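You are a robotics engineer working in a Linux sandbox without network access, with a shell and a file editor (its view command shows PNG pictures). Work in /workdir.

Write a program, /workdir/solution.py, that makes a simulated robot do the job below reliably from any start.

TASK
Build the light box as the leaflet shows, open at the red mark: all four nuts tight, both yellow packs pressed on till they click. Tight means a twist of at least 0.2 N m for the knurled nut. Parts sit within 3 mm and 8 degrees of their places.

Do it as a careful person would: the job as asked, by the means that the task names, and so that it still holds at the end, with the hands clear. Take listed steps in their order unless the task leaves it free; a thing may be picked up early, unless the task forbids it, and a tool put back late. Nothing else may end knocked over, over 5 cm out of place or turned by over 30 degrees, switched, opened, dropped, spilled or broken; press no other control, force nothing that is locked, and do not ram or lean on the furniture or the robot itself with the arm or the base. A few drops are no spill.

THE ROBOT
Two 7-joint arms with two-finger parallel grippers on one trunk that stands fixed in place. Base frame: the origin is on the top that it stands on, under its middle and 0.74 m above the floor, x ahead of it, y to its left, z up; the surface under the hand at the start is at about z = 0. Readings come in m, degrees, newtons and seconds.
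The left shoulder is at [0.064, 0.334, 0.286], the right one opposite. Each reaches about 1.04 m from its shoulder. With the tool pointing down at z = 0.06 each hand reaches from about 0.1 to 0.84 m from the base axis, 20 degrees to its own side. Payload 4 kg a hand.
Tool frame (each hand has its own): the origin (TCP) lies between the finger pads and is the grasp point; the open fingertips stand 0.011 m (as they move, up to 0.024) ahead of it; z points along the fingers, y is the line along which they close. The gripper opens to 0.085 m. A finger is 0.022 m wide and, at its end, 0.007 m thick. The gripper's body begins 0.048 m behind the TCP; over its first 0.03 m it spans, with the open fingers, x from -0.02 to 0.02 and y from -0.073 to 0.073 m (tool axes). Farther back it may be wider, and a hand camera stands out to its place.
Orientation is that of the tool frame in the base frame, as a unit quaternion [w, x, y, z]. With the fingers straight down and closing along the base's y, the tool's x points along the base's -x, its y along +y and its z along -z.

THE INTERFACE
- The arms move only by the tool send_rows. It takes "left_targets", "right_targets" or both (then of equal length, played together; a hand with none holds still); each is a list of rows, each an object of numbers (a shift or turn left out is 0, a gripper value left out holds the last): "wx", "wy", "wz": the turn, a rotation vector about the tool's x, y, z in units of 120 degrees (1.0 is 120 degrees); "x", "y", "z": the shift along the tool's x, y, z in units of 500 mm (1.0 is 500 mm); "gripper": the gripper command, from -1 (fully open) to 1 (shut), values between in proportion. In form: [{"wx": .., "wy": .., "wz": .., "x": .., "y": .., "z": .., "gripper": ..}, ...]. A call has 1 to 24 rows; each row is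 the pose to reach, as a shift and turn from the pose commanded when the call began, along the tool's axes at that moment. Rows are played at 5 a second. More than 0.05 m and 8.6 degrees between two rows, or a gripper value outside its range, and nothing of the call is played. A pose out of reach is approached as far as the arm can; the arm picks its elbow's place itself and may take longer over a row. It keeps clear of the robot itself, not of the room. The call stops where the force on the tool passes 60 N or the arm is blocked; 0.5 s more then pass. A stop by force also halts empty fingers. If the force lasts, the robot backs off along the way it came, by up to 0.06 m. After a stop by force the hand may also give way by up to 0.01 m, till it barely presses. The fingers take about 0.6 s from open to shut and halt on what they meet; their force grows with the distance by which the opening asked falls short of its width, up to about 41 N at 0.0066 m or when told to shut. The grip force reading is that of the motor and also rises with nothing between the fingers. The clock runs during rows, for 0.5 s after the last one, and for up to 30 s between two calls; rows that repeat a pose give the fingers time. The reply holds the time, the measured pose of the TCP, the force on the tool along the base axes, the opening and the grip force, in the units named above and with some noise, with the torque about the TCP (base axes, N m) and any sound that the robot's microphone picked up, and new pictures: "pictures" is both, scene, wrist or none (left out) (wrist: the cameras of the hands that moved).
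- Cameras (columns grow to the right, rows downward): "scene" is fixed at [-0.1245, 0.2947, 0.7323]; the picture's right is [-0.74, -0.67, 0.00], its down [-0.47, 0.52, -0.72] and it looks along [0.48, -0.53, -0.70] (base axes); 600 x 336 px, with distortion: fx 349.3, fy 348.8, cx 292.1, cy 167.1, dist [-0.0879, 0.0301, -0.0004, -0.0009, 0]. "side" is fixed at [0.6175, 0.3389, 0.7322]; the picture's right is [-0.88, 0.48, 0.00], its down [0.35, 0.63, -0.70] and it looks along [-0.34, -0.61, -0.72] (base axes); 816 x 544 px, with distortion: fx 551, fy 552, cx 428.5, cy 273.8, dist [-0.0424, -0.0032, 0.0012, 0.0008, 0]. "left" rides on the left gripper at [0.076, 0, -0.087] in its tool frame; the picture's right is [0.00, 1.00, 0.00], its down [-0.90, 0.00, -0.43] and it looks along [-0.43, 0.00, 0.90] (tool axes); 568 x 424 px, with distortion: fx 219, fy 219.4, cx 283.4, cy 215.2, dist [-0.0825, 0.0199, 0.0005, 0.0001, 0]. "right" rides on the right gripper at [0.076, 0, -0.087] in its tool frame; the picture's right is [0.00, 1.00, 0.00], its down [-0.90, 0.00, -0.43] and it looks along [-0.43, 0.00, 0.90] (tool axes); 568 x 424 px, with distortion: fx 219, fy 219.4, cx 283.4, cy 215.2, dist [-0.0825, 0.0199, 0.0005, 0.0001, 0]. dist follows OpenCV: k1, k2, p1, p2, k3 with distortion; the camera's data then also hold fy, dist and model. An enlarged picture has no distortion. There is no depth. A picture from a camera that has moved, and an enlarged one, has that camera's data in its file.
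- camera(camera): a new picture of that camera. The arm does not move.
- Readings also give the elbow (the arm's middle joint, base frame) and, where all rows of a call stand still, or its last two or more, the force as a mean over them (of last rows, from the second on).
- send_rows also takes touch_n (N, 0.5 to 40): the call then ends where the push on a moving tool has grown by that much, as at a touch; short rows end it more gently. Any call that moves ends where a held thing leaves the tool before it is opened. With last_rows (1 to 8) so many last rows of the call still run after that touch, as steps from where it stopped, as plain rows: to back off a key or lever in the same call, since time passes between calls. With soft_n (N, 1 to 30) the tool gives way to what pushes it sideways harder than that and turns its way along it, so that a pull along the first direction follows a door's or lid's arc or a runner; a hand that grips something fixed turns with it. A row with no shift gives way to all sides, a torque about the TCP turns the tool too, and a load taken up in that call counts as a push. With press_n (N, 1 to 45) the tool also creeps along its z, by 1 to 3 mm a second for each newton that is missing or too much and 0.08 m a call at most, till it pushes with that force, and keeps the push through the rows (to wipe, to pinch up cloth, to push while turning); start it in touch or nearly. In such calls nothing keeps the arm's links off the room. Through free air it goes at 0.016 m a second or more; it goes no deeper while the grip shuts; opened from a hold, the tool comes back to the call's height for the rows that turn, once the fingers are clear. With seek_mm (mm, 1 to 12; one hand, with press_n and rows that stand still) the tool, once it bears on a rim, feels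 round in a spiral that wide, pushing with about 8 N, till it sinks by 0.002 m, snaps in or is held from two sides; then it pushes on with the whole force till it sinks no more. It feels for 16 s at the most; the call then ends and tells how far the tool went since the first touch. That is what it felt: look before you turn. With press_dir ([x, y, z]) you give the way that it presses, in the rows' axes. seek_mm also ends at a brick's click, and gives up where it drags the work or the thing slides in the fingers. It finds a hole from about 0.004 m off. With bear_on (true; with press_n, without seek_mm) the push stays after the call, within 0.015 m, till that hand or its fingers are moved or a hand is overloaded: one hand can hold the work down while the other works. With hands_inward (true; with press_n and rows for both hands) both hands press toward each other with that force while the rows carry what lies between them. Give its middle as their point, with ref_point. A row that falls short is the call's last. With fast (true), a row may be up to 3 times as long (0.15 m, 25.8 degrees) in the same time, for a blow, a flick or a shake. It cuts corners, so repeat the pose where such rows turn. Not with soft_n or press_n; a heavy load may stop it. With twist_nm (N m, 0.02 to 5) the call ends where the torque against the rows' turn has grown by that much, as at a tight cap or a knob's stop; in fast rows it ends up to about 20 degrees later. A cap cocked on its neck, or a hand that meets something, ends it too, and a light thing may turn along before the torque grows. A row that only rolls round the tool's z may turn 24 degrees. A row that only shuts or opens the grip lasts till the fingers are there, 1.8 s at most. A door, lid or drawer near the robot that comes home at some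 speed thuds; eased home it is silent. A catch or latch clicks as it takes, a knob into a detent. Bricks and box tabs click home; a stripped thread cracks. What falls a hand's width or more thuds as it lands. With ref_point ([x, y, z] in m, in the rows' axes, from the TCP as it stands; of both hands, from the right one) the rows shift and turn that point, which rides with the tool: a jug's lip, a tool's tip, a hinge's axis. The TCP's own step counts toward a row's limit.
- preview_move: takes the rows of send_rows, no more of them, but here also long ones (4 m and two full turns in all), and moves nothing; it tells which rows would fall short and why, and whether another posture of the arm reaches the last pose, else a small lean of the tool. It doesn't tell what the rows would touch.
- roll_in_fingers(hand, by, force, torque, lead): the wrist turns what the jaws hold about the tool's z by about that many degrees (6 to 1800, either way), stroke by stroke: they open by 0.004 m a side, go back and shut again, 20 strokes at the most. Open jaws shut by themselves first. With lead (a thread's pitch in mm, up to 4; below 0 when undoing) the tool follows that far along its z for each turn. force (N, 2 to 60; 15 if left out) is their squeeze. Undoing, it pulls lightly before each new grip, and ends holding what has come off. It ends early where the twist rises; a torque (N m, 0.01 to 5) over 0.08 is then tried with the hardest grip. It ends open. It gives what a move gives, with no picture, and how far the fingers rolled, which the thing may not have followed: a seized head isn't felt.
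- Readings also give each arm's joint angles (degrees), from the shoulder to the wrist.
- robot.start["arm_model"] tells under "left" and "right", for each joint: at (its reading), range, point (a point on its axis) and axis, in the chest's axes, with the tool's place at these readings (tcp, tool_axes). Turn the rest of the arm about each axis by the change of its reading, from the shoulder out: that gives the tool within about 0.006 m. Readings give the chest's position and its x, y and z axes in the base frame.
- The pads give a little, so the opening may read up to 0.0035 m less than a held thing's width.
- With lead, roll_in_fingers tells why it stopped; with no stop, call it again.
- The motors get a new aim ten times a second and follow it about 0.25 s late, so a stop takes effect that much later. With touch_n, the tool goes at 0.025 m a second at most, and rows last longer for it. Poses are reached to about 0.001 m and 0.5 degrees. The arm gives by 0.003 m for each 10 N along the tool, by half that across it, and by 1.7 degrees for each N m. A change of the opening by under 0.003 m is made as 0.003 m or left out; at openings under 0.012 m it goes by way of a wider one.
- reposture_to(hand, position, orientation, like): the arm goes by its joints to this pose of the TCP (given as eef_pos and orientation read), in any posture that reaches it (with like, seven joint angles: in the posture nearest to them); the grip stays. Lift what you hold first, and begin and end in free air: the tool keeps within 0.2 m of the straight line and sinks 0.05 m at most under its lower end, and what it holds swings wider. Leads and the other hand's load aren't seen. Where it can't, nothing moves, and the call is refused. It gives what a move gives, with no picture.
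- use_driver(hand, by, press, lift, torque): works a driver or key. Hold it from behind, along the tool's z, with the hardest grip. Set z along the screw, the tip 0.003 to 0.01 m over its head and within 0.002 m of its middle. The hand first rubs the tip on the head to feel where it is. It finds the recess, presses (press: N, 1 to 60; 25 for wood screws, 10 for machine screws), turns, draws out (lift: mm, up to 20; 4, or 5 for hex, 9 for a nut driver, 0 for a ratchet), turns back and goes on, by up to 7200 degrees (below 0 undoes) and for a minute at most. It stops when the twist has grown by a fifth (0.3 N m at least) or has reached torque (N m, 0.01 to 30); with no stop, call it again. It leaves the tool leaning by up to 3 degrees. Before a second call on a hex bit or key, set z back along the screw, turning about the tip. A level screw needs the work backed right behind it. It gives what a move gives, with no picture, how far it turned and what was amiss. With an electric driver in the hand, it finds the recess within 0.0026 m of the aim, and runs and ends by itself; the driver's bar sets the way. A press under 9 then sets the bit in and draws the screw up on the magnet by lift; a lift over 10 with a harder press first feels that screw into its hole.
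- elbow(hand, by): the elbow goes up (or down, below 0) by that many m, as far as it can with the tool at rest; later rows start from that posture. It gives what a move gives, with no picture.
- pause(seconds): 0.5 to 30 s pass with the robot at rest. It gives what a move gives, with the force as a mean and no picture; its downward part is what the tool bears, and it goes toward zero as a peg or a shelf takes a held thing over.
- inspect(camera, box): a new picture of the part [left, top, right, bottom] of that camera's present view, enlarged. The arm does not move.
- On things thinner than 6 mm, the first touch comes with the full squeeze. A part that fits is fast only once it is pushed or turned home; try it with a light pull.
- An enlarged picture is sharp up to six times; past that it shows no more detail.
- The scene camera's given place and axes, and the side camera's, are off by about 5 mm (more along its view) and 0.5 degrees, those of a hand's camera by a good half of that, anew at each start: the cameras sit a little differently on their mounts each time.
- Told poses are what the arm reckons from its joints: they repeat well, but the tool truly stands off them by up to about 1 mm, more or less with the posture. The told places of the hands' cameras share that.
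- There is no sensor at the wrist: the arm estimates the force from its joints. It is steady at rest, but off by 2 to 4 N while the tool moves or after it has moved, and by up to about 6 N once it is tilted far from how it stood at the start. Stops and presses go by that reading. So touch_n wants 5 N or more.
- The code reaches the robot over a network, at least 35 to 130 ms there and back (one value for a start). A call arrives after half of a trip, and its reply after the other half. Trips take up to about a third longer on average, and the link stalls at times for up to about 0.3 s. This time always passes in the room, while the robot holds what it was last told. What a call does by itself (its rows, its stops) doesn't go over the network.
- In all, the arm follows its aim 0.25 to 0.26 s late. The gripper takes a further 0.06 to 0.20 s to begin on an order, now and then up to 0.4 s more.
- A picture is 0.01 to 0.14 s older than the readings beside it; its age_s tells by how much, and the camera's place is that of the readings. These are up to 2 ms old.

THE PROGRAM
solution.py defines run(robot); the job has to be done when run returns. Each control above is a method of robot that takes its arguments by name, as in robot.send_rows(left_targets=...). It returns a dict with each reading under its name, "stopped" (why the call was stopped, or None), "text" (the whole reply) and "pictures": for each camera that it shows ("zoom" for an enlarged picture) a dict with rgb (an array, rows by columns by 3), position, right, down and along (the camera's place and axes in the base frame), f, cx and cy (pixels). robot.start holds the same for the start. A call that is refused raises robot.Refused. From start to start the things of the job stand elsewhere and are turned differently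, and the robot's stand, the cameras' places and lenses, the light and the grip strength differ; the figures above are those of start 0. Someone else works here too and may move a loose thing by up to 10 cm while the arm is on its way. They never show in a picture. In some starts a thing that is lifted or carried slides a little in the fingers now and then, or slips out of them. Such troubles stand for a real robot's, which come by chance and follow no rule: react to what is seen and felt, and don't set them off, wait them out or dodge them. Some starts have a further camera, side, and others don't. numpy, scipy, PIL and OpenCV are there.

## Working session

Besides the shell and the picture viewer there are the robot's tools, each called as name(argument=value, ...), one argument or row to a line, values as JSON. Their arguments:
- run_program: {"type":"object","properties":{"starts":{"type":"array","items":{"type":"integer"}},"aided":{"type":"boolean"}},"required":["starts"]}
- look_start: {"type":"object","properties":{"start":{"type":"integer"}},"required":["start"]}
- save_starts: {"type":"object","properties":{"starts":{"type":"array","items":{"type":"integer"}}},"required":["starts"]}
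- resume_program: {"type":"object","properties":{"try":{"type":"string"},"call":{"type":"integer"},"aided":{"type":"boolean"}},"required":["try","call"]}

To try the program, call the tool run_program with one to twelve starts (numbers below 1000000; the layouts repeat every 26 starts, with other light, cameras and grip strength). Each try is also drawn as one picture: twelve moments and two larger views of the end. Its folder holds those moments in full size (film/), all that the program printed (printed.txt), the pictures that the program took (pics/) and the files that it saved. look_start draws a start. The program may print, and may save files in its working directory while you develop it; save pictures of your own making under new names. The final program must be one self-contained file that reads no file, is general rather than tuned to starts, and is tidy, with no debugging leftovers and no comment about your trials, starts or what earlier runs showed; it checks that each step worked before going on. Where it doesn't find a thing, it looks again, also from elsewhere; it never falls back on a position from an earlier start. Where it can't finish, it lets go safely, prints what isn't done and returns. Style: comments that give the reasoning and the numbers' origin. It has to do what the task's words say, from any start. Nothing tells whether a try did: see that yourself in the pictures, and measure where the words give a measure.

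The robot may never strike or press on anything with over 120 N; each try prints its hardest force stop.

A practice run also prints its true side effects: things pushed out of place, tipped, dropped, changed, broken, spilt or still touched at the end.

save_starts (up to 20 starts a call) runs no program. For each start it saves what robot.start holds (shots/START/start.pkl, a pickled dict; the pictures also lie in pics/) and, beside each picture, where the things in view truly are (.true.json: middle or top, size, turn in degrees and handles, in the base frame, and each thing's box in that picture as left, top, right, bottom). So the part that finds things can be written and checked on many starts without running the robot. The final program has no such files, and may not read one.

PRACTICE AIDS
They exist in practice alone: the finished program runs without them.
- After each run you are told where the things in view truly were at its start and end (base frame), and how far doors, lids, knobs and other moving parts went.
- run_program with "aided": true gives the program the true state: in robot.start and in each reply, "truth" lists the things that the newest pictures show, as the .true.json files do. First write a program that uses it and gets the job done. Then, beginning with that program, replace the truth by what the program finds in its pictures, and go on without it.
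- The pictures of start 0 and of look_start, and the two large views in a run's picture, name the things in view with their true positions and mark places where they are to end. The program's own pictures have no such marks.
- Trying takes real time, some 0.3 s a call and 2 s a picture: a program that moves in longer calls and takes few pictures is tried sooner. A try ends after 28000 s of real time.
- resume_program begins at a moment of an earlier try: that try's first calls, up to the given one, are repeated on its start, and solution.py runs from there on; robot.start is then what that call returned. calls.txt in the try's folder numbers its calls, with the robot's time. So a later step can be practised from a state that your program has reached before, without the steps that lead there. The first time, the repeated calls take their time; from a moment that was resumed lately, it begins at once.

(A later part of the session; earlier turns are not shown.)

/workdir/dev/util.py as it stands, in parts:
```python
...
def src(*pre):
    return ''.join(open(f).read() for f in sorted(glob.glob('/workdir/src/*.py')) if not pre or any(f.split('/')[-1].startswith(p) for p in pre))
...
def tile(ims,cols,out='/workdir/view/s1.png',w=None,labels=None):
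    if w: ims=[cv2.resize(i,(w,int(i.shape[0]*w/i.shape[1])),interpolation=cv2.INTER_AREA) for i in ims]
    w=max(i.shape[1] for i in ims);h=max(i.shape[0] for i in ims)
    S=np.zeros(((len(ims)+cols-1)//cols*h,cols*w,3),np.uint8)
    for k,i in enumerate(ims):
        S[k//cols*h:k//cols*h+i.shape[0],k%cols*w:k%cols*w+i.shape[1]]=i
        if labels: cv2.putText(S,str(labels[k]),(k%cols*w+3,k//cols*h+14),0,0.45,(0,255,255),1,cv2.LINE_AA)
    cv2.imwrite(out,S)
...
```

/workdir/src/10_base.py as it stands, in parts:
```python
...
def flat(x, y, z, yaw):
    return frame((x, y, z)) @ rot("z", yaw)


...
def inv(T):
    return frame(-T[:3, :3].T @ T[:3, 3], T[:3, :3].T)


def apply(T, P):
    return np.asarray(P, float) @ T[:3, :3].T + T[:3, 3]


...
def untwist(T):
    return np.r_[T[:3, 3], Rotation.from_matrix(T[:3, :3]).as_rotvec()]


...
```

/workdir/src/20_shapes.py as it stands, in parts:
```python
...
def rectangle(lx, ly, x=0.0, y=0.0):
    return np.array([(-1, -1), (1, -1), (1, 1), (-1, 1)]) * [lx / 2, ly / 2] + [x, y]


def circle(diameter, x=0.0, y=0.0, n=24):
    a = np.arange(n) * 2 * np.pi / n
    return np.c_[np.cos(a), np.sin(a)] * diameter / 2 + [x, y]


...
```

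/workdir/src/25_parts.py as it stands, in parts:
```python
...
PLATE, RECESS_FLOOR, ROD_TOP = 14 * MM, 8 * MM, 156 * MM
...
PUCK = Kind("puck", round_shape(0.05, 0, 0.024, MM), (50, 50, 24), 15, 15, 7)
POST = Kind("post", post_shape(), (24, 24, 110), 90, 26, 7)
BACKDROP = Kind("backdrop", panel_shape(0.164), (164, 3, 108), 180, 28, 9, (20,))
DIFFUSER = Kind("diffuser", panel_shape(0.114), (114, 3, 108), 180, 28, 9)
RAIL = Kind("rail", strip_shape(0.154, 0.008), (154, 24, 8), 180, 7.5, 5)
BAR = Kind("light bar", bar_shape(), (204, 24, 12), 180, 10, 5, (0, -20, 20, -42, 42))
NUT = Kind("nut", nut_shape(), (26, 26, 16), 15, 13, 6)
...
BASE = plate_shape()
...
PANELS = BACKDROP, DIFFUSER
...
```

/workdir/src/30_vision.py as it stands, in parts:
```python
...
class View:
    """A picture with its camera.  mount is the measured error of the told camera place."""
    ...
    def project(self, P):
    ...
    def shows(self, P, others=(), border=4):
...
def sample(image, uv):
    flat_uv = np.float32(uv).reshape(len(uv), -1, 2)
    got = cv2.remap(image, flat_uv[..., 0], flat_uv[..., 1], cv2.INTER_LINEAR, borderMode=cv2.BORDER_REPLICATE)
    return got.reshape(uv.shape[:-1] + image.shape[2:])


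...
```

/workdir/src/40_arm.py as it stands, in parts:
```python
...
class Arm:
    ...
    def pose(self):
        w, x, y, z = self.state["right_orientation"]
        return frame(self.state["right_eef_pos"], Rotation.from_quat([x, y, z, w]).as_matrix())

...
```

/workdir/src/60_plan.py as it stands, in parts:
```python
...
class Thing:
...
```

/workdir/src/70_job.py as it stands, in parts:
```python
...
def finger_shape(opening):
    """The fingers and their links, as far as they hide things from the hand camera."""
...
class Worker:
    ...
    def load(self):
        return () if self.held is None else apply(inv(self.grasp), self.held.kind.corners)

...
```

run_program(
  starts=[26,27,28,29,30,31,32,33,34,35,36,37],
  aided=true,
)

```text
start 26: the program ran to its end; ended at 62 s after 25 calls; force stops 0; side effects: none; picture: runs/021_start26/film.png
truly, at the start (base frame, m): light box base middle [0.426, -0.219, 0.078], turned -93.0 degrees; grooved post middle [0.486, -0.456, 0.065], turned -92.0 degrees; grooved post middle [0.484, -0.526, 0.065], turned -92.0 degrees; grooved post middle [0.422, -0.454, 0.065], turned -92.0 degrees; grooved post middle [0.42, -0.524, 0.065], turned -92.0 degrees; diffuser panel middle [0.4, 0.035, 0.059], turned -78.0 degrees; diffuser panel middle [0.439, 0.043, 0.059], turned -78.0 degrees; backdrop panel middle [0.478, 0.052, 0.059], turned -78.0 degrees; sample puck middle [0.318, -0.583, 0.012], turned -4.0 degrees; top rail middle [0.232, 0.046, 0.016], turned -82.0 degrees; light bar middle [0.152, -0.117, 0.008], turned 86.0 degrees; top rail middle [0.287, 0.054, 0.016], turned -82.0 degrees; light bar middle [0.298, -0.238, 0.02], turned -91.0 degrees; knurled nut middle [0.207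, -0.362, 0.008], turned 105.0 degrees; knurled nut middle [0.248, -0.434, 0.008], turned 54.0 degrees; knurled nut middle [0.269, -0.382, 0.008], turned 88.0 degrees
truly, at the end (base frame, m): light box base middle [0.426, -0.219, 0.078], turned -93.0 degrees; grooved post middle [0.486, -0.456, 0.065], turned -92.0 degrees; grooved post middle [0.484, -0.526, 0.065], turned -92.0 degrees; grooved post middle [0.422, -0.454, 0.065], turned -92.0 degrees; grooved post middle [0.42, -0.524, 0.065], turned -92.0 degrees; diffuser panel middle [0.4, 0.035, 0.059], turned -78.0 degrees; diffuser panel middle [0.439, 0.043, 0.059], turned -78.0 degrees; backdrop panel middle [0.478, 0.052, 0.059], turned -78.0 degrees; sample puck middle [0.318, -0.583, 0.012], turned -4.0 degrees; top rail middle [0.232, 0.046, 0.016], turned -82.0 degrees; light bar middle [0.152, -0.117, 0.008], turned 86.0 degrees; top rail middle [0.287, 0.054, 0.016], turned -82.0 degrees; light bar middle [0.298, -0.238, 0.02], turned -91.0 degrees; knurled nut middle [0.207, -0.362, 0.008], turned 105.0 degrees; knurled nut middle [0.248, -0.434, 0.008], turned 54.0 degrees; knurled nut middle [0.269, -0.382, 0.008], turned 88.0 degrees

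start 27: the program ran to its end; ended at 61 s after 25 calls; force stops 0; side effects: none; picture: runs/021_start27/film.png
truly, at the start (base frame, m): light box base middle [0.413, -0.236, 0.078], turned -87.0 degrees; grooved post middle [0.472, -0.42, 0.065], turned -90.0 degrees; grooved post middle [0.472, -0.49, 0.065], turned -90.0 degrees; grooved post middle [0.408, -0.42, 0.065], turned -90.0 degrees; grooved post middle [0.408, -0.49, 0.065], turned -90.0 degrees; diffuser panel middle [0.416, 0.013, 0.059], turned -86.0 degrees; diffuser panel middle [0.456, 0.015, 0.059], turned -86.0 degrees; backdrop panel middle [0.496, 0.018, 0.059], turned -86.0 degrees; sample puck middle [0.598, -0.515, 0.012], turned -166.0 degrees; top rail middle [0.253, 0.055, 0.016], turned -90.0 degrees; light bar middle [0.212, -0.214, 0.02], turned -69.0 degrees; top rail middle [0.309, 0.054, 0.016], turned -90.0 degrees; light bar middle [0.263, -0.195, 0.02], turned -69.0 degrees; knurled nut middle [0.143, -0.374, 0.008], turned 174.0 degrees; knurled nut middle [0.195, -0.423, 0.008], turned -49.0 degrees; knurled nut middle [0.255, -0.363, 0.008], turned -104.0 degrees
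truly, at the end (base frame, m): light box base middle [0.413, -0.236, 0.078], turned -87.0 degrees; grooved post middle [0.472, -0.42, 0.065], turned -90.0 degrees; grooved post middle [0.472, -0.49, 0.065], turned -90.0 degrees; grooved post middle [0.408, -0.42, 0.065], turned -90.0 degrees; grooved post middle [0.408, -0.49, 0.065], turned -90.0 degrees; diffuser panel middle [0.416, 0.013, 0.059], turned -86.0 degrees; diffuser panel middle [0.456, 0.015, 0.059], turned -86.0 degrees; backdrop panel middle [0.496, 0.018, 0.059], turned -86.0 degrees; sample puck middle [0.598, -0.515, 0.012], turned -166.0 degrees; top rail middle [0.253, 0.055, 0.016], turned -90.0 degrees; light bar middle [0.212, -0.214, 0.02], turned -69.0 degrees; top rail middle [0.309, 0.054, 0.016], turned -90.0 degrees; light bar middle [0.263, -0.195, 0.02], turned -69.0 degrees; knurled nut middle [0.143, -0.374, 0.008], turned 174.0 degrees; knurled nut middle [0.195, -0.423, 0.008], turned -49.0 degrees; knurled nut middle [0.255, -0.363, 0.008], turned -104.0 degrees

start 28: the program ran to its end; ended at 62 s after 25 calls; force stops 0; side effects: none; picture: runs/021_start28/film.png
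truly, at the start (base frame, m): light box base middle [0.424, -0.24, 0.078], turned 84.0 degrees; grooved post middle [0.492, -0.413, 0.065], turned -103.0 degrees; grooved post middle [0.477, -0.481, 0.065], turned -103.0 degrees; grooved post middle [0.43, -0.399, 0.065], turned -103.0 degrees; grooved post middle [0.415, -0.467, 0.065], turned -103.0 degrees; diffuser panel middle [0.388, 0.0, 0.059], turned -87.0 degrees; diffuser panel middle [0.428, 0.002, 0.059], turned -87.0 degrees; backdrop panel middle [0.468, 0.004, 0.059], turned -87.0 degrees; sample puck middle [0.346, -0.577, 0.012], turned -131.0 degrees; top rail middle [0.258, 0.006, 0.016], turned -97.0 degrees; light bar middle [0.171, -0.139, 0.008], turned 81.0 degrees; top rail middle [0.314, 0.0, 0.016], turned -97.0 degrees; light bar middle [0.154, -0.452, 0.008], turned -81.0 degrees; knurled nut middle [0.288, -0.359, 0.008], turned -35.0 degrees; knurled nut middle [0.222, -0.394, 0.008], turned 129.0 degrees; knurled nut middle [0.274, -0.414, 0.008], turned 87.0 degrees
truly, at the end (base frame, m): light box base middle [0.424, -0.24, 0.078], turned 84.0 degrees; grooved post middle [0.492, -0.413, 0.065], turned -103.0 degrees; grooved post middle [0.477, -0.481, 0.065], turned -103.0 degrees; grooved post middle [0.43, -0.399, 0.065], turned -103.0 degrees; grooved post middle [0.415, -0.467, 0.065], turned -103.0 degrees; diffuser panel middle [0.388, 0.0, 0.059], turned -87.0 degrees; diffuser panel middle [0.428, 0.002, 0.059], turned -87.0 degrees; backdrop panel middle [0.468, 0.004, 0.059], turned -87.0 degrees; sample puck middle [0.346, -0.577, 0.012], turned -131.0 degrees; top rail middle [0.258, 0.006, 0.016], turned -97.0 degrees; light bar middle [0.171, -0.139, 0.008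], turned 81.0 degrees; top rail middle [0.314, 0.0, 0.016], turned -97.0 degrees; light bar middle [0.154, -0.452, 0.008], turned -81.0 degrees; knurled nut middle [0.288, -0.359, 0.008], turned -35.0 degrees; knurled nut middle [0.222, -0.394, 0.008], turned 129.0 degrees; knurled nut middle [0.274, -0.414, 0.008], turned 87.0 degrees

start 29: the program ran to its end; ended at 61 s after 25 calls; force stops 0; side effects: none; picture: runs/021_start29/film.png
truly, at the start (base frame, m): light box base middle [0.42, -0.216, 0.078], turned 90.0 degrees; grooved post middle [0.488, -0.448, 0.065], turned -95.0 degrees; grooved post middle [0.482, -0.518, 0.065], turned -95.0 degrees; grooved post middle [0.424, -0.442, 0.065], turned -95.0 degrees; grooved post middle [0.418, -0.512, 0.065], turned -95.0 degrees; diffuser panel middle [0.403, 0.031, 0.059], turned -102.0 degrees; diffuser panel middle [0.442, 0.022, 0.059], turned -102.0 degrees; backdrop panel middle [0.481, 0.014, 0.059], turned -102.0 degrees; sample puck middle [0.28, -0.591, 0.012], turned 50.0 degrees; top rail middle [0.218, 0.016, 0.016], turned -129.0 degrees; light bar middle [0.243, -0.234, 0.02], turned -86.0 degrees; top rail middle [0.261, -0.02, 0.016], turned -129.0 degrees; light bar middle [0.145, -0.285, 0.008], turned 88.0 degrees; knurled nut middle [0.116, -0.426, 0.008], turned 112.0 degrees; knurled nut middle [0.257, -0.495, 0.008], turned 3.0 degrees; knurled nut middle [0.433, -0.37, 0.008], turned -154.0 degrees
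truly, at the end (base frame, m): light box base middle [0.42, -0.216, 0.078], turned 90.0 degrees; grooved post middle [0.488, -0.448, 0.065], turned -95.0 degrees; grooved post middle [0.482, -0.518, 0.065], turned -95.0 degrees; grooved post middle [0.424, -0.442, 0.065], turned -95.0 degrees; grooved post middle [0.418, -0.512, 0.065], turned -95.0 degrees; diffuser panel middle [0.403, 0.031, 0.059], turned -102.0 degrees; diffuser panel middle [0.442, 0.022, 0.059], turned -102.0 degrees; backdrop panel middle [0.481, 0.014, 0.059], turned -102.0 degrees; sample puck middle [0.28, -0.591, 0.012], turned 50.0 degrees; top rail middle [0.218, 0.016, 0.016], turned -129.0 degrees; light bar middle [0.243, -0.234, 0.02], turned -86.0 degrees; top rail middle [0.261, -0.02, 0.016], turned -129.0 degrees; light bar middle [0.145, -0.285, 0.008], turned 88.0 degrees; knurled nut middle [0.116, -0.426, 0.008], turned 112.0 degrees; knurled nut middle [0.257, -0.495, 0.008], turned 3.0 degrees; knurled nut middle [0.433, -0.37, 0.008], turned -154.0 degrees

start 30: the program ran to its end; ended at 61 s after 25 calls; force stops 0; side effects: none; picture: runs/021_start30/film.png
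truly, at the start (base frame, m): light box base middle [0.358, -0.296, 0.078], turned -87.0 degrees; grooved post middle [0.431, -0.448, 0.065], turned -75.0 degrees; grooved post middle [0.449, -0.516, 0.065], turned -75.0 degrees; grooved post middle [0.369, -0.465, 0.065], turned -75.0 degrees; grooved post middle [0.388, -0.533, 0.065], turned -75.0 degrees; diffuser panel middle [0.36, -0.064, 0.059], turned -79.0 degrees; diffuser panel middle [0.399, -0.057, 0.059], turned -79.0 degrees; backdrop panel middle [0.438, -0.049, 0.059], turned -79.0 degrees; sample puck middle [0.307, -0.627, 0.012], turned 115.0 degrees; top rail middle [0.191, 0.002, 0.016], turned -130.0 degrees; light bar middle [0.164, -0.272, 0.02], turned -79.0 degrees; top rail middle [0.234, -0.033, 0.016], turned -130.0 degrees; light bar middle [0.217, -0.261, 0.02], turned -79.0 degrees; knurled nut middle [0.058, -0.481, 0.008], turned 103.0 degrees; knurled nut middle [0.175, -0.424, 0.008], turned -73.0 degrees; knurled nut middle [0.239, -0.433, 0.008], turned -107.0 degrees
truly, at the end (base frame, m): light box base middle [0.358, -0.296, 0.078], turned -87.0 degrees; grooved post middle [0.431, -0.448, 0.065], turned -75.0 degrees; grooved post middle [0.449, -0.516, 0.065], turned -75.0 degrees; grooved post middle [0.369, -0.465, 0.065], turned -75.0 degrees; grooved post middle [0.388, -0.533, 0.065], turned -75.0 degrees; diffuser panel middle [0.36, -0.064, 0.059], turned -79.0 degrees; diffuser panel middle [0.399, -0.057, 0.059], turned -79.0 degrees; backdrop panel middle [0.438, -0.049, 0.059], turned -79.0 degrees; sample puck middle [0.307, -0.627, 0.012], turned 115.0 degrees; top rail middle [0.191, 0.002, 0.016], turned -130.0 degrees; light bar middle [0.164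, -0.272, 0.02], turned -79.0 degrees; top rail middle [0.234, -0.033, 0.016], turned -130.0 degrees; light bar middle [0.217, -0.261, 0.02], turned -79.0 degrees; knurled nut middle [0.058, -0.481, 0.008], turned 103.0 degrees; knurled nut middle [0.175, -0.424, 0.008], turned -73.0 degrees; knurled nut middle [0.239, -0.433, 0.008], turned -107.0 degrees

start 31: the program ran to its end; ended at 54 s after 26 calls; force stops 0; side effects: none; picture: runs/021_start31/film.png
truly, at the start (base frame, m): light box base middle [0.427, -0.018, 0.078], turned -88.0 degrees; grooved post middle [0.476, -0.183, 0.065], turned -90.0 degrees; grooved post middle [0.477, -0.253, 0.065], turned -90.0 degrees; grooved post middle [0.412, -0.184, 0.065], turned -90.0 degrees; grooved post middle [0.413, -0.254, 0.065], turned -90.0 degrees; diffuser panel middle [0.413, 0.227, 0.059], turned -98.0 degrees; diffuser panel middle [0.453, 0.222, 0.059], turned -98.0 degrees; backdrop panel middle [0.492, 0.217, 0.059], turned -98.0 degrees; sample puck middle [0.404, -0.333, 0.012], turned -99.0 degrees; top rail middle [0.21, 0.194, 0.016], turned -79.0 degrees; light bar middle [0.218, -0.017, 0.02], turned -92.0 degrees; top rail middle [0.265, 0.205, 0.016], turned -79.0 degrees; light bar middle [0.272, -0.019, 0.02], turned -92.0 degrees; knurled nut middle [0.104, -0.197, 0.008], turned 103.0 degrees; knurled nut middle [0.292, -0.371, 0.008], turned 7.0 degrees; knurled nut middle [0.295, -0.207, 0.008], turned -95.0 degrees
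truly, at the end (base frame, m): light box base middle [0.427, -0.018, 0.078], turned -88.0 degrees; grooved post middle [0.476, -0.183, 0.065], turned -90.0 degrees; grooved post middle [0.477, -0.253, 0.065], turned -90.0 degrees; grooved post middle [0.412, -0.184, 0.065], turned -90.0 degrees; grooved post middle [0.413, -0.254, 0.065], turned -90.0 degrees; diffuser panel middle [0.413, 0.227, 0.059], turned -98.0 degrees; diffuser panel middle [0.453, 0.222, 0.059], turned -98.0 degrees; backdrop panel middle [0.492, 0.217, 0.059], turned -98.0 degrees; sample puck middle [0.404, -0.333, 0.012], turned -99.0 degrees; top rail middle [0.21, 0.194, 0.016], turned -79.0 degrees; light bar middle [0.218, -0.017, 0.02], turned -92.0 degrees; top rail middle [0.265, 0.205, 0.016], turned -79.0 degrees; light bar middle [0.272, -0.019, 0.02], turned -92.0 degrees; knurled nut middle [0.104, -0.197, 0.008], turned 103.0 degrees; knurled nut middle [0.292, -0.371, 0.008], turned 7.0 degrees; knurled nut middle [0.295, -0.207, 0.008], turned -95.0 degrees

start 32: the program ran to its end; ended at 58 s after 25 calls; force stops 0; side effects: none; picture: runs/021_start32/film.png
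truly, at the start (base frame, m): light box base middle [0.424, -0.13, 0.078], turned -94.0 degrees; grooved post middle [0.5, -0.298, 0.065], turned -92.0 degrees; grooved post middle [0.497, -0.368, 0.065], turned -92.0 degrees; grooved post middle [0.436, -0.295, 0.065], turned -92.0 degrees; grooved post middle [0.433, -0.365, 0.065], turned -92.0 degrees; diffuser panel middle [0.406, 0.107, 0.059], turned -99.0 degrees; diffuser panel middle [0.446, 0.101, 0.059], turned -99.0 degrees; backdrop panel middle [0.486, 0.095, 0.059], turned -99.0 degrees; sample puck middle [0.43, -0.468, 0.012], turned 145.0 degrees; top rail middle [0.196, 0.091, 0.016], turned -52.0 degrees; light bar middle [0.234, -0.106, 0.02], turned -94.0 degrees; top rail middle [0.241, 0.125, 0.016], turned -52.0 degrees; light bar middle [0.14, -0.165, 0.008], turned -116.0 degrees; knurled nut middle [0.287, -0.218, 0.008], turned 164.0 degrees; knurled nut middle [0.121, -0.406, 0.008], turned -94.0 degrees; knurled nut middle [0.234, -0.254, 0.008], turned -31.0 degrees
truly, at the end (base frame, m): light box base middle [0.424, -0.13, 0.078], turned -94.0 degrees; grooved post middle [0.5, -0.298, 0.065], turned -92.0 degrees; grooved post middle [0.497, -0.368, 0.065], turned -92.0 degrees; grooved post middle [0.436, -0.295, 0.065], turned -92.0 degrees; grooved post middle [0.433, -0.365, 0.065], turned -92.0 degrees; diffuser panel middle [0.406, 0.107, 0.059], turned -99.0 degrees; diffuser panel middle [0.446, 0.101, 0.059], turned -99.0 degrees; backdrop panel middle [0.486, 0.095, 0.059], turned -99.0 degrees; sample puck middle [0.43, -0.468, 0.012], turned 145.0 degrees; top rail middle [0.196, 0.091, 0.016], turned -52.0 degrees; light bar middle [0.234, -0.106, 0.02],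 turned -94.0 degrees; top rail middle [0.241, 0.125, 0.016], turned -52.0 degrees; light bar middle [0.14, -0.165, 0.008], turned -116.0 degrees; knurled nut middle [0.287, -0.218, 0.008], turned 164.0 degrees; knurled nut middle [0.234, -0.254, 0.008], turned -31.0 degrees; knurled nut middle [0.279, -0.351, 0.008], turned 104.0 degrees

start 33: the program ran to its end; ended at 57 s after 25 calls; force stops 0; side effects: none; picture: runs/021_start33/film.png
truly, at the start (base frame, m): light box base middle [0.422, -0.125, 0.078], turned -82.0 degrees; grooved post middle [0.488, -0.314, 0.065], turned -98.0 degrees; grooved post middle [0.479, -0.383, 0.065], turned -98.0 degrees; grooved post middle [0.425, -0.305, 0.065], turned -98.0 degrees; grooved post middle [0.415, -0.375, 0.065], turned -98.0 degrees; diffuser panel middle [0.388, 0.134, 0.059], turned -85.0 degrees; diffuser panel middle [0.428, 0.138, 0.059], turned -85.0 degrees; backdrop panel middle [0.468, 0.141, 0.059], turned -85.0 degrees; sample puck middle [0.458, -0.495, 0.012], turned 122.0 degrees; top rail middle [0.23, 0.076, 0.016], turned -95.0 degrees; light bar middle [0.162, -0.037, 0.008], turned -92.0 degrees; top rail middle [0.286, 0.071, 0.016], turned -95.0 degrees; light bar middle [0.294, -0.128, 0.02], turned -90.0 degrees; knurled nut middle [0.206, -0.298, 0.008], turned -73.0 degrees; knurled nut middle [0.216, -0.354, 0.008], turned -138.0 degrees; knurled nut middle [0.174, -0.178, 0.008], turned -139.0 degrees
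truly, at the end (base frame, m): light box base middle [0.422, -0.125, 0.078], turned -82.0 degrees; grooved post middle [0.488, -0.314, 0.065], turned -98.0 degrees; grooved post middle [0.479, -0.383, 0.065], turned -98.0 degrees; grooved post middle [0.425, -0.305, 0.065], turned -98.0 degrees; grooved post middle [0.415, -0.375, 0.065], turned -98.0 degrees; diffuser panel middle [0.388, 0.134, 0.059], turned -85.0 degrees; diffuser panel middle [0.428, 0.138, 0.059], turned -85.0 degrees; backdrop panel middle [0.468, 0.141, 0.059], turned -85.0 degrees; sample puck middle [0.458, -0.495, 0.012], turned 122.0 degrees; top rail middle [0.23, 0.076, 0.016], turned -95.0 degrees; light bar middle [0.162, -0.037, 0.008], turned -92.0 degrees; top rail middle [0.286, 0.071, 0.016], turned -95.0 degrees; light bar middle [0.294, -0.128, 0.02], turned -90.0 degrees; knurled nut middle [0.206, -0.298, 0.008], turned -73.0 degrees; knurled nut middle [0.216, -0.354, 0.008], turned -138.0 degrees; knurled nut middle [0.174, -0.178, 0.008], turned -139.0 degrees

start 34: the program ran to its end; ended at 54 s after 26 calls; force stops 0; side effects: none; picture: runs/021_start34/film.png
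truly, at the start (base frame, m): light box base middle [0.435, -0.025, 0.078], turned -90.0 degrees; grooved post middle [0.479, -0.233, 0.065], turned -91.0 degrees; grooved post middle [0.478, -0.303, 0.065], turned -91.0 degrees; grooved post middle [0.415, -0.232, 0.065], turned -91.0 degrees; grooved post middle [0.414, -0.302, 0.065], turned -91.0 degrees; diffuser panel middle [0.363, 0.201, 0.059], turned -96.0 degrees; diffuser panel middle [0.403, 0.197, 0.059], turned -96.0 degrees; backdrop panel middle [0.442, 0.193, 0.059], turned -96.0 degrees; sample puck middle [0.227, -0.393, 0.012], turned 72.0 degrees; top rail middle [0.216, 0.24, 0.016], turned -110.0 degrees; light bar middle [0.215, -0.013, 0.02], turned -58.0 degrees; top rail middle [0.268, 0.22, 0.016], turned -110.0 degrees; light bar middle [0.261, 0.016, 0.02], turned -58.0 degrees; knurled nut middle [0.157, -0.216, 0.008], turned -169.0 degrees; knurled nut middle [0.319, -0.36, 0.008], turned -86.0 degrees; knurled nut middle [0.256, -0.214, 0.008], turned -77.0 degrees
truly, at the end (base frame, m): light box base middle [0.435, -0.025, 0.078], turned -90.0 degrees; grooved post middle [0.479, -0.233, 0.065], turned -91.0 degrees; grooved post middle [0.478, -0.303, 0.065], turned -91.0 degrees; grooved post middle [0.415, -0.232, 0.065], turned -91.0 degrees; grooved post middle [0.414, -0.302, 0.065], turned -91.0 degrees; diffuser panel middle [0.363, 0.201, 0.059], turned -96.0 degrees; diffuser panel middle [0.403, 0.197, 0.059], turned -96.0 degrees; backdrop panel middle [0.442, 0.193, 0.059], turned -96.0 degrees; sample puck middle [0.227, -0.393, 0.012], turned 72.0 degrees; top rail middle [0.216, 0.24, 0.016], turned -110.0 degrees; light bar middle [0.215, -0.013, 0.02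], turned -58.0 degrees; top rail middle [0.268, 0.22, 0.016], turned -110.0 degrees; light bar middle [0.261, 0.016, 0.02], turned -58.0 degrees; knurled nut middle [0.157, -0.216, 0.008], turned -169.0 degrees; knurled nut middle [0.319, -0.36, 0.008], turned -86.0 degrees; knurled nut middle [0.256, -0.214, 0.008], turned -77.0 degrees

start 35: the program ran to its end; ended at 54 s after 25 calls; force stops 0; side effects: none; picture: runs/021_start35/film.png
truly, at the start (base frame, m): light box base middle [0.415, -0.042, 0.078], turned -90.0 degrees; grooved post middle [0.471, -0.183, 0.065], turned -86.0 degrees; grooved post middle [0.476, -0.253, 0.065], turned -86.0 degrees; grooved post middle [0.407, -0.188, 0.065], turned -86.0 degrees; grooved post middle [0.413, -0.258, 0.065], turned -86.0 degrees; diffuser panel middle [0.378, 0.231, 0.059], turned -100.0 degrees; diffuser panel middle [0.417, 0.224, 0.059], turned -100.0 degrees; backdrop panel middle [0.456, 0.217, 0.059], turned -100.0 degrees; sample puck middle [0.507, -0.387, 0.012], turned -165.0 degrees; top rail middle [0.19, 0.212, 0.016], turned -92.0 degrees; light bar middle [0.238, -0.005, 0.02], turned -94.0 degrees; top rail middle [0.246, 0.21, 0.016], turned -92.0 degrees; light bar middle [0.292, -0.008, 0.02], turned -94.0 degrees; knurled nut middle [0.19, -0.179, 0.008], turned -151.0 degrees; knurled nut middle [0.077, -0.117, 0.008], turned 176.0 degrees; knurled nut middle [0.271, -0.219, 0.008], turned -174.0 degrees
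truly, at the end (base frame, m): light box base middle [0.415, -0.042, 0.078], turned -90.0 degrees; grooved post middle [0.471, -0.183, 0.065], turned -86.0 degrees; grooved post middle [0.476, -0.253, 0.065], turned -86.0 degrees; grooved post middle [0.407, -0.188, 0.065], turned -86.0 degrees; grooved post middle [0.413, -0.258, 0.065], turned -86.0 degrees; diffuser panel middle [0.378, 0.231, 0.059], turned -100.0 degrees; diffuser panel middle [0.417, 0.224, 0.059], turned -100.0 degrees; backdrop panel middle [0.456, 0.217, 0.059], turned -100.0 degrees; sample puck middle [0.507, -0.387, 0.012], turned -165.0 degrees; top rail middle [0.19, 0.212, 0.016], turned -92.0 degrees; light bar middle [0.238, -0.005, 0.02], turned -94.0 degrees; top rail middle [0.246, 0.21, 0.016], turned -92.0 degrees; light bar middle [0.292, -0.008, 0.02], turned -94.0 degrees; knurled nut middle [0.19, -0.179, 0.008], turned -151.0 degrees; knurled nut middle [0.077, -0.117, 0.008], turned 176.0 degrees; knurled nut middle [0.271, -0.219, 0.008], turned -174.0 degrees

start 36: the program ran to its end; ended at 54 s after 26 calls; force stops 0; side effects: none; picture: runs/021_start36/film.png
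truly, at the start (base frame, m): light box base middle [0.426, -0.014, 0.078], turned -93.0 degrees; grooved post middle [0.494, -0.183, 0.065], turned -92.0 degrees; grooved post middle [0.492, -0.253, 0.065], turned -92.0 degrees; grooved post middle [0.43, -0.181, 0.065], turned -92.0 degrees; grooved post middle [0.428, -0.251, 0.065], turned -92.0 degrees; diffuser panel middle [0.386, 0.237, 0.059], turned -87.0 degrees; diffuser panel middle [0.426, 0.239, 0.059], turned -87.0 degrees; backdrop panel middle [0.466, 0.242, 0.059], turned -87.0 degrees; sample puck middle [0.048, -0.204, 0.012], turned -53.0 degrees; top rail middle [0.262, 0.211, 0.016], turned -81.0 degrees; light bar middle [0.237, 0.015, 0.02], turned -103.0 degrees; top rail middle [0.317, 0.22, 0.016], turned -81.0 degrees; light bar middle [0.151, 0.065, 0.008], turned -97.0 degrees; knurled nut middle [0.143, -0.079, 0.008], turned 28.0 degrees; knurled nut middle [0.252, -0.318, 0.008], turned -17.0 degrees; knurled nut middle [0.358, -0.281, 0.008], turned 132.0 degrees
truly, at the end (base frame, m): light box base middle [0.426, -0.014, 0.078], turned -93.0 degrees; grooved post middle [0.494, -0.183, 0.065], turned -92.0 degrees; grooved post middle [0.492, -0.253, 0.065], turned -92.0 degrees; grooved post middle [0.43, -0.181, 0.065], turned -92.0 degrees; grooved post middle [0.428, -0.251, 0.065], turned -92.0 degrees; diffuser panel middle [0.386, 0.237, 0.059], turned -87.0 degrees; diffuser panel middle [0.426, 0.239, 0.059], turned -87.0 degrees; backdrop panel middle [0.466, 0.242, 0.059], turned -87.0 degrees; sample puck middle [0.048, -0.204, 0.012], turned -53.0 degrees; top rail middle [0.262, 0.211, 0.016], turned -81.0 degrees; light bar middle [0.237, 0.015, 0.02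], turned -103.0 degrees; top rail middle [0.317, 0.22, 0.016], turned -81.0 degrees; light bar middle [0.151, 0.065, 0.008], turned -97.0 degrees; knurled nut middle [0.143, -0.079, 0.008], turned 28.0 degrees; knurled nut middle [0.252, -0.318, 0.008], turned -17.0 degrees; knurled nut middle [0.358, -0.281, 0.008], turned 132.0 degrees

start 37: the program ran to its end; ended at 60 s after 25 calls; force stops 0; side effects: none; picture: runs/021_start37/film.png
truly, at the start (base frame, m): light box base middle [0.418, -0.223, 0.078], turned -91.0 degrees; grooved post middle [0.499, -0.382, 0.065], turned -98.0 degrees; grooved post middle [0.489, -0.451, 0.065], turned -98.0 degrees; grooved post middle [0.436, -0.373, 0.065], turned -98.0 degrees; grooved post middle [0.426, -0.442, 0.065], turned -98.0 degrees; diffuser panel middle [0.416, 0.029, 0.059], turned -88.0 degrees; diffuser panel middle [0.456, 0.031, 0.059], turned -88.0 degrees; backdrop panel middle [0.496, 0.033, 0.059], turned -88.0 degrees; sample puck middle [0.17, -0.356, 0.012], turned 94.0 degrees; top rail middle [0.269, 0.048, 0.016], turned -84.0 degrees; light bar middle [0.244, -0.205, 0.02], turned -87.0 degrees; top rail middle [0.325, 0.055, 0.016], turned -84.0 degrees; light bar middle [0.297, -0.202, 0.02], turned -87.0 degrees; knurled nut middle [0.323, -0.545, 0.008], turned -94.0 degrees; knurled nut middle [0.089, -0.468, 0.008], turned 24.0 degrees; knurled nut middle [0.254, -0.385, 0.008], turned -71.0 degrees
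truly, at the end (base frame, m): light box base middle [0.418, -0.223, 0.078], turned -91.0 degrees; grooved post middle [0.499, -0.382, 0.065], turned -98.0 degrees; grooved post middle [0.489, -0.451, 0.065], turned -98.0 degrees; grooved post middle [0.436, -0.373, 0.065], turned -98.0 degrees; grooved post middle [0.426, -0.442, 0.065], turned -98.0 degrees; diffuser panel middle [0.416, 0.029, 0.059], turned -88.0 degrees; diffuser panel middle [0.456, 0.031, 0.059], turned -88.0 degrees; backdrop panel middle [0.496, 0.033, 0.059], turned -88.0 degrees; sample puck middle [0.17, -0.356, 0.012], turned 94.0 degrees; top rail middle [0.269, 0.048, 0.016], turned -84.0 degrees; light bar middle [0.244, -0.205, 0.02], turned -87.0 degrees; top rail middle [0.325, 0.055, 0.016], turned -84.0 degrees; light bar middle [0.297, -0.202, 0.02], turned -87.0 degrees; knurled nut middle [0.323, -0.545, 0.008], turned -94.0 degrees; knurled nut middle [0.089, -0.468, 0.008], turned 24.0 degrees; knurled nut middle [0.254, -0.385, 0.008], turned -71.0 degrees
```

```bash
cd /workdir && python - <<'E'
exec(open('dev/util.py').read())
ims=[]
d=pickle.load(open('runs/021_start27/survey.pkl','rb'))
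ims=[np.ascontiguousarray(c['rgb'][:300,:,::-1]) for c,_,_ in d['pics']]
d=pickle.load(open('runs/021_start36/survey.pkl','rb'))
ims+=[np.ascontiguousarray(d['pics'][k][0]['rgb'][:300,:,::-1]) for k in (2,4,5,7)]
tile(ims,3)
E
```

```text
(no output)
```

View /workdir/view/s1.png

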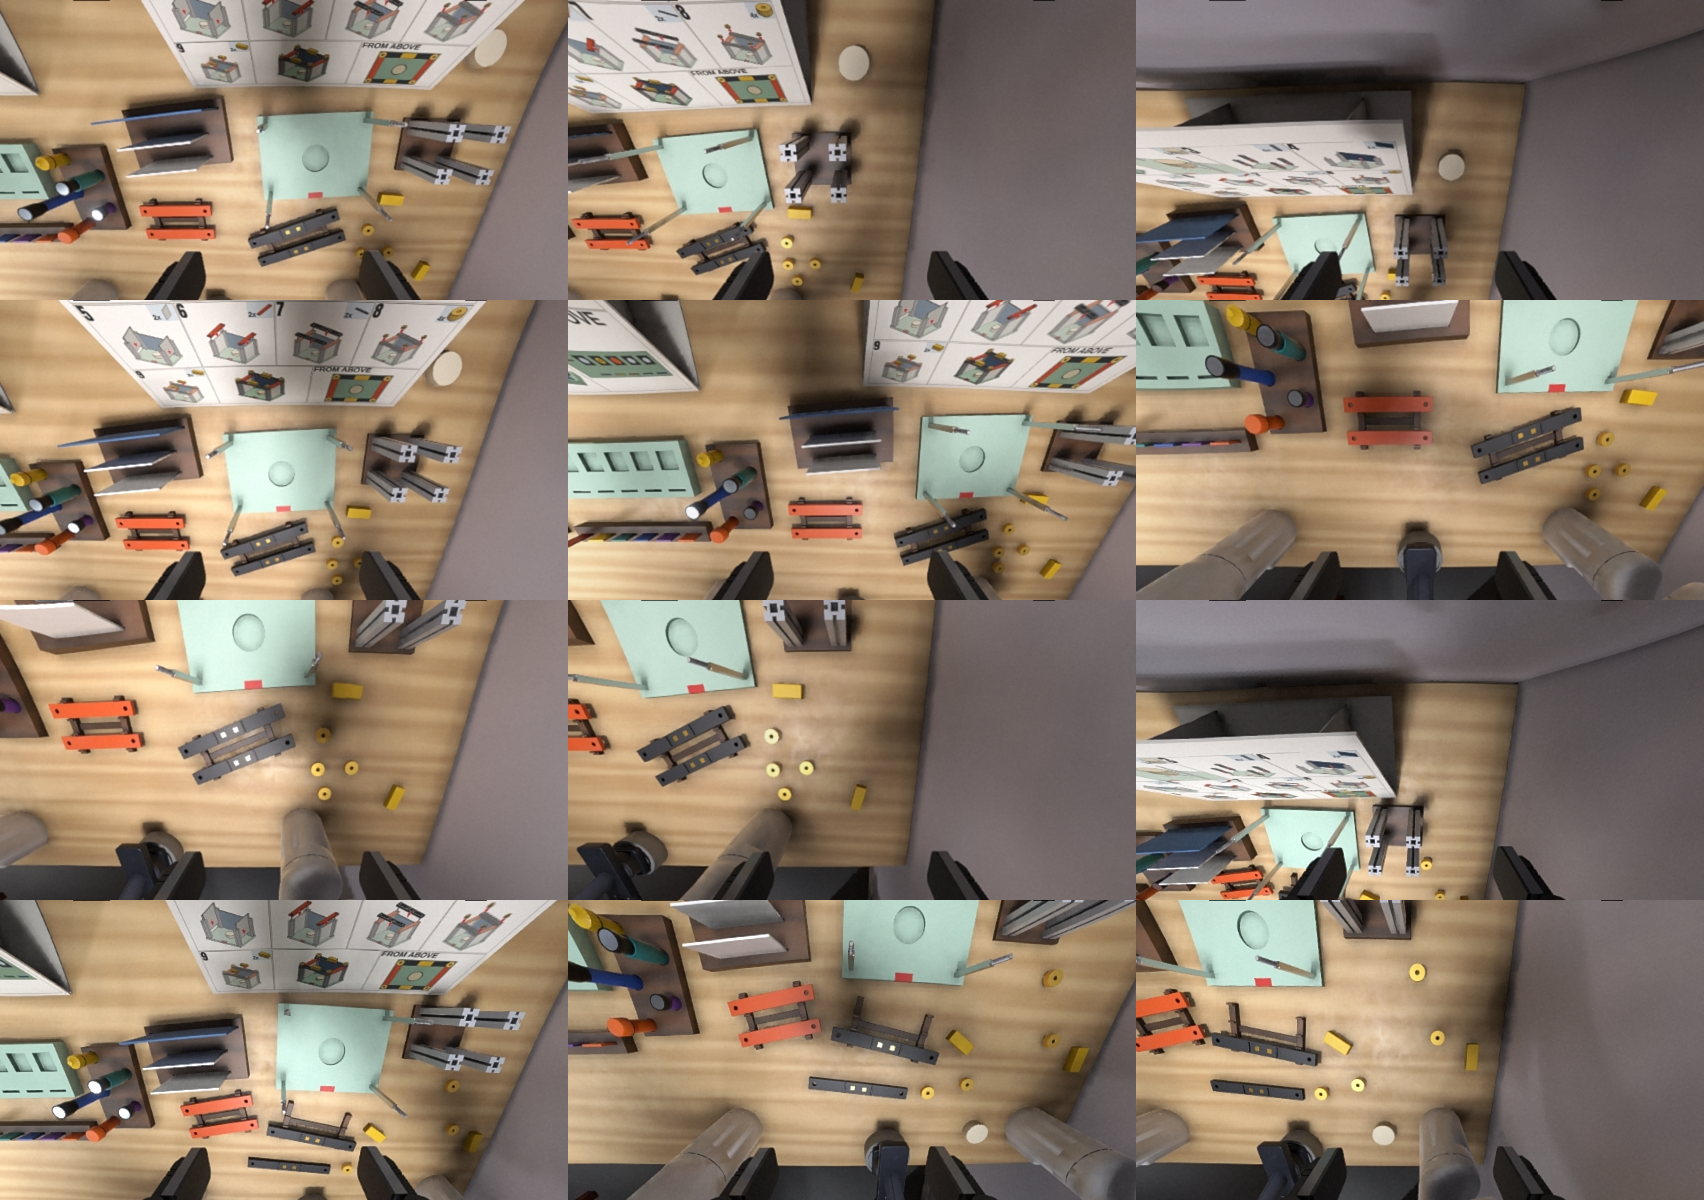

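```bash
cd /workdir && cat > dev/sv.py <<'E'
exec(open('/workdir/dev/util.py').read()); exec(src('1','2','3','4','5','6','7'))
def note(*a): pass
NAMES={'sample puck':PUCK,'grooved post':POST,'backdrop panel':BACKDROP,'diffuser panel':DIFFUSER,'top rail':RAIL,'light bar':BAR,'knurled nut':NUT}
def load(f):
    d=pickle.load(open(f,'rb'))
    views=[View(c,d['mount'],H,[(finger_shape(o),H)]) for c,H,o in d['pics']]
    things=[]
    for t in d['truth']:
        T=flat(*t['centre'][:2],t['centre'][2]-t['size'][2]/2,t['yaw'])
        if t['name'] in NAMES: things.append(Thing(NAMES[t['name']],T))
        else: base=T
    return views,things,base,d
FILES=sorted(glob.glob('/workdir/runs/*/survey.pkl'))
E
cat > /tmp/cs.py <<'E'
exec(open('/workdir/dev/sv.py').read())
import collections
S=collections.defaultdict(list)
def feats(rgb):
    r,g,b=np.moveaxis(np.log(rgb+6),-1,0); return np.dstack([r-g,g-b,g])
for f in FILES:
    views,things,base,d=load(f)
    bodies=[(t.kind.shape,t.pose) for t in things]+[(BASE,base)]
    g=np.stack(np.meshgrid(np.arange(0.1,0.5,0.01),np.arange(-0.42,0.1,0.01),[0]),-1).reshape(-1,3)
    v=views[0]; x=sample(feats(v.rgb),v.project(g[v.shows(g)])); x=x[(x[:,0]>0.05)&(x[:,0]<.5)&(x[:,1]>0.2)&(x[:,1]<0.8)&(x[:,2]>4.4)]; wood=np.median(x,0)
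    print(f[-18:-11],wood,len(x),untwist(d['mount'])*[1e3,1e3,1e3,57,57,57],untwist(inv(base)@d['base'])[[0,1,5]]*[1e3,1e3,57])
    for v in views:
        F=feats(v.rgb)-wood
        def add(n,P,others):
            P=P[v.shows(P,others)]
            if len(P): S[n]+=list(sample(F,v.project(P)))
        for t in things:
            k=t.kind; others=[(s,T,.003) for s,T in bodies if T is not t.pose]
            if k is NUT: P=np.c_[circle(.017,n=8),[.016]*8]
            elif k is POST: P=np.c_[rectangle(.015,.015),[.105]*4]
            elif k in PANELS: P=np.array([(x,0,.09) for x in(-.04,0,.04)])
            else: P=np.array([(x*k.length,y*k.width,k.height) for x in(-.3,-.17,.17,.3) for y in(-.2,.2)])
            add(k.name,apply(t.pose,P),others)
        add('base',apply(base,[(x,y,PLATE) for x in(-.06,.06) for y in(-.04,0,.04)]),[(s,T,.003) for s,T in bodies[:-1]])
        add('mark',apply(base,[(x,-.074,PLATE) for x in(-.008,0,.008)]),[(s,T,.003) for s,T in bodies[:-1]])
        g2=np.array([(x,y,0) for x in np.arange(.12,.5,.03) for y in base[1,3]+np.array([-.39,-.37])]); add('wood',g2,[(s,T,.02) for s,T in bodies])
        g2=np.array([(x,y,0) for x in np.arange(.0,.7,.05) for y in base[1,3]+np.array([-.5,-.6])]); add('wall',g2,[(s,T,.02) for s,T in bodies])
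        P=np.mean([t.pose[:3,3] for t in things if t.kind is POST],0); add('rack',np.array([[*P[:2],.022]]),[(s,T,.003) for s,T in bodies])
for n,l in S.items():
    l=np.array(l); print(n.ljust(10),str(len(l)).ljust(5),*[np.percentile(l[:,k],[2,15,50,85,98]) for k in range(3)])
import matplotlib; matplotlib.use('Agg'); import matplotlib.pyplot as plt
fig,ax=plt.subplots(1,2,figsize=(16,8))
for n,l in S.items():
    l=np.array(l)[::max(1,len(l)//600)]; ax[0].plot(l[:,0],l[:,1],'.',ms=3,label=n); ax[1].plot(l[:,2],l[:,1],'.',ms=3)
ax[0].legend(markerscale=5); ax[0].grid(); ax[1].grid(); plt.tight_layout(); plt.savefig('view/s1.png',dpi=80)
E
python /tmp/cs.py
```

```text
start26 [0.16 0.29 5.17] 1131 [-2.47 -1.43 -4.95 -0.06  0.23  0.07] [ 0.65  1.24 -0.46]
start27 [0.18 0.25 5.18] 924 [-0.87  0.71  2.   -0.04  0.24  0.14] [-0.83 -0.25 -0.21]
start28 [0.21 0.34 5.2 ] 1103 [-0.76 -1.48 -2.22  0.1   0.09  0.06] [ 0.58 -0.02 -0.05]
start29 [0.21 0.3  5.18] 1053 [-1.7   0.36 -0.49  0.32 -0.06 -0.02] [-0.48  0.58  0.21]
start30 [0.18 0.26 5.09] 825 [-0.06 -0.18  1.28  0.07 -0.09 -0.04] [-0.16  0.1   0.  ]
start31 [0.2  0.31 5.09] 1192 [-0.26  3.81  2.29 -0.04 -0.09  0.06] [-0.24  0.07 -0.55]
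start32 [0.15 0.26 5.07] 1018 [-1.9   3.16 -5.01  0.19  0.04  0.06] [-0.07  0.13 -0.59]
start33 [0.15 0.23 5.25] 950 [-4.38  2.13 -2.2   0.4   0.14  0.13] [-0.66 -0.45  0.02]
start34 [0.23 0.31 5.2 ] 1289 [-3.93  0.49 -0.82 -0.12 -0.04 -0.07] [-0.49 -0.69 -0.09]
start35 [0.21 0.33 4.87] 1101 [-0.3  -2.63 -6.77  0.15  0.09  0.03] [ 0.21 -0.16  0.08]
start36 [0.16 0.26 5.12] 1115 [-1.16  2.   -3.23 -0.04  0.16  0.1 ] [0.32 0.52 0.7 ]
start37 [0.21 0.3  5.02] 991 [-2.11  0.73 -5.3  -0.17  0.1   0.06] [ 0.59 -0.05  0.16]
post       982   [-0.18 -0.17 -0.17 -0.16 -0.14] [-0.31 -0.3  -0.29 -0.27 -0.25] [-0.73 -0.25 -0.    0.24  0.41]
diffuser   405   [-0.23 -0.21 -0.15 -0.12 -0.09] [-0.42 -0.39 -0.24 -0.22 -0.2 ] [-1.03 -0.85 -0.35  0.01  0.38]
backdrop   145   [-0.4  -0.37 -0.32 -0.28 -0.21] [-0.53 -0.5  -0.46 -0.43 -0.39] [-1.2  -1.03 -0.89 -0.76 -0.31]
puck       601   [-0.13 -0.11 -0.11 -0.1  -0.07] [-0.18 -0.17 -0.15 -0.14 -0.12] [-0.55 -0.17  0.09  0.25  0.38]
rail       1222  [0.32 0.47 0.6  0.65 0.68] [-0.12  0.01  0.19  0.29  0.36] [-0.93 -0.55 -0.45 -0.32 -0.15]
light bar  1279  [-0.18 -0.17 -0.16 -0.13 -0.07] [-0.32 -0.3  -0.29 -0.26 -0.17] [-1.63 -0.96 -0.7  -0.45 -0.26]
nut        2084  [-0.2  -0.09  0.02  0.06  0.1 ] [-0.06  0.24  0.4   0.47  0.52] [-0.77 -0.39 -0.06  0.32  0.47]
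base       516   [-0.31 -0.3  -0.29 -0.28 -0.24] [-0.22 -0.2  -0.19 -0.18 -0.16] [-0.07  0.14  0.29  0.39  0.51]
mark       243   [0.45 0.5  0.64 0.79 0.85] [-0.25 -0.24 -0.22 -0.2  -0.16] [-1.15 -0.8  -0.56 -0.35 -0.28]
wood       1482  [0.01 0.02 0.04 0.06 0.09] [-0.    0.02  0.04  0.07  0.78] [-1.12 -0.74 -0.45 -0.26 -0.13]
wall       1401  [-0.1  -0.09 -0.07 -0.06 -0.04] [-0.28 -0.26 -0.25 -0.23 -0.2 ] [-0.73 -0.58 -0.44 -0.32 -0.22]
rack       60    [-0.05 -0.04  0.07  0.12  0.15] [-0.22 -0.2  -0.1  -0.03 -0.  ] [-1.48 -1.03 -0.81 -0.53 -0.41]Traceback (most recent call last):
  File "/tmp/cs.py", line 31, in <module>
    import matplotlib; matplotlib.use('Agg'); import matplotlib.pyplot as plt
    ^^^^^^^^^^^^^^^^^
ModuleNotFoundError: No module named 'matplotlib'
```

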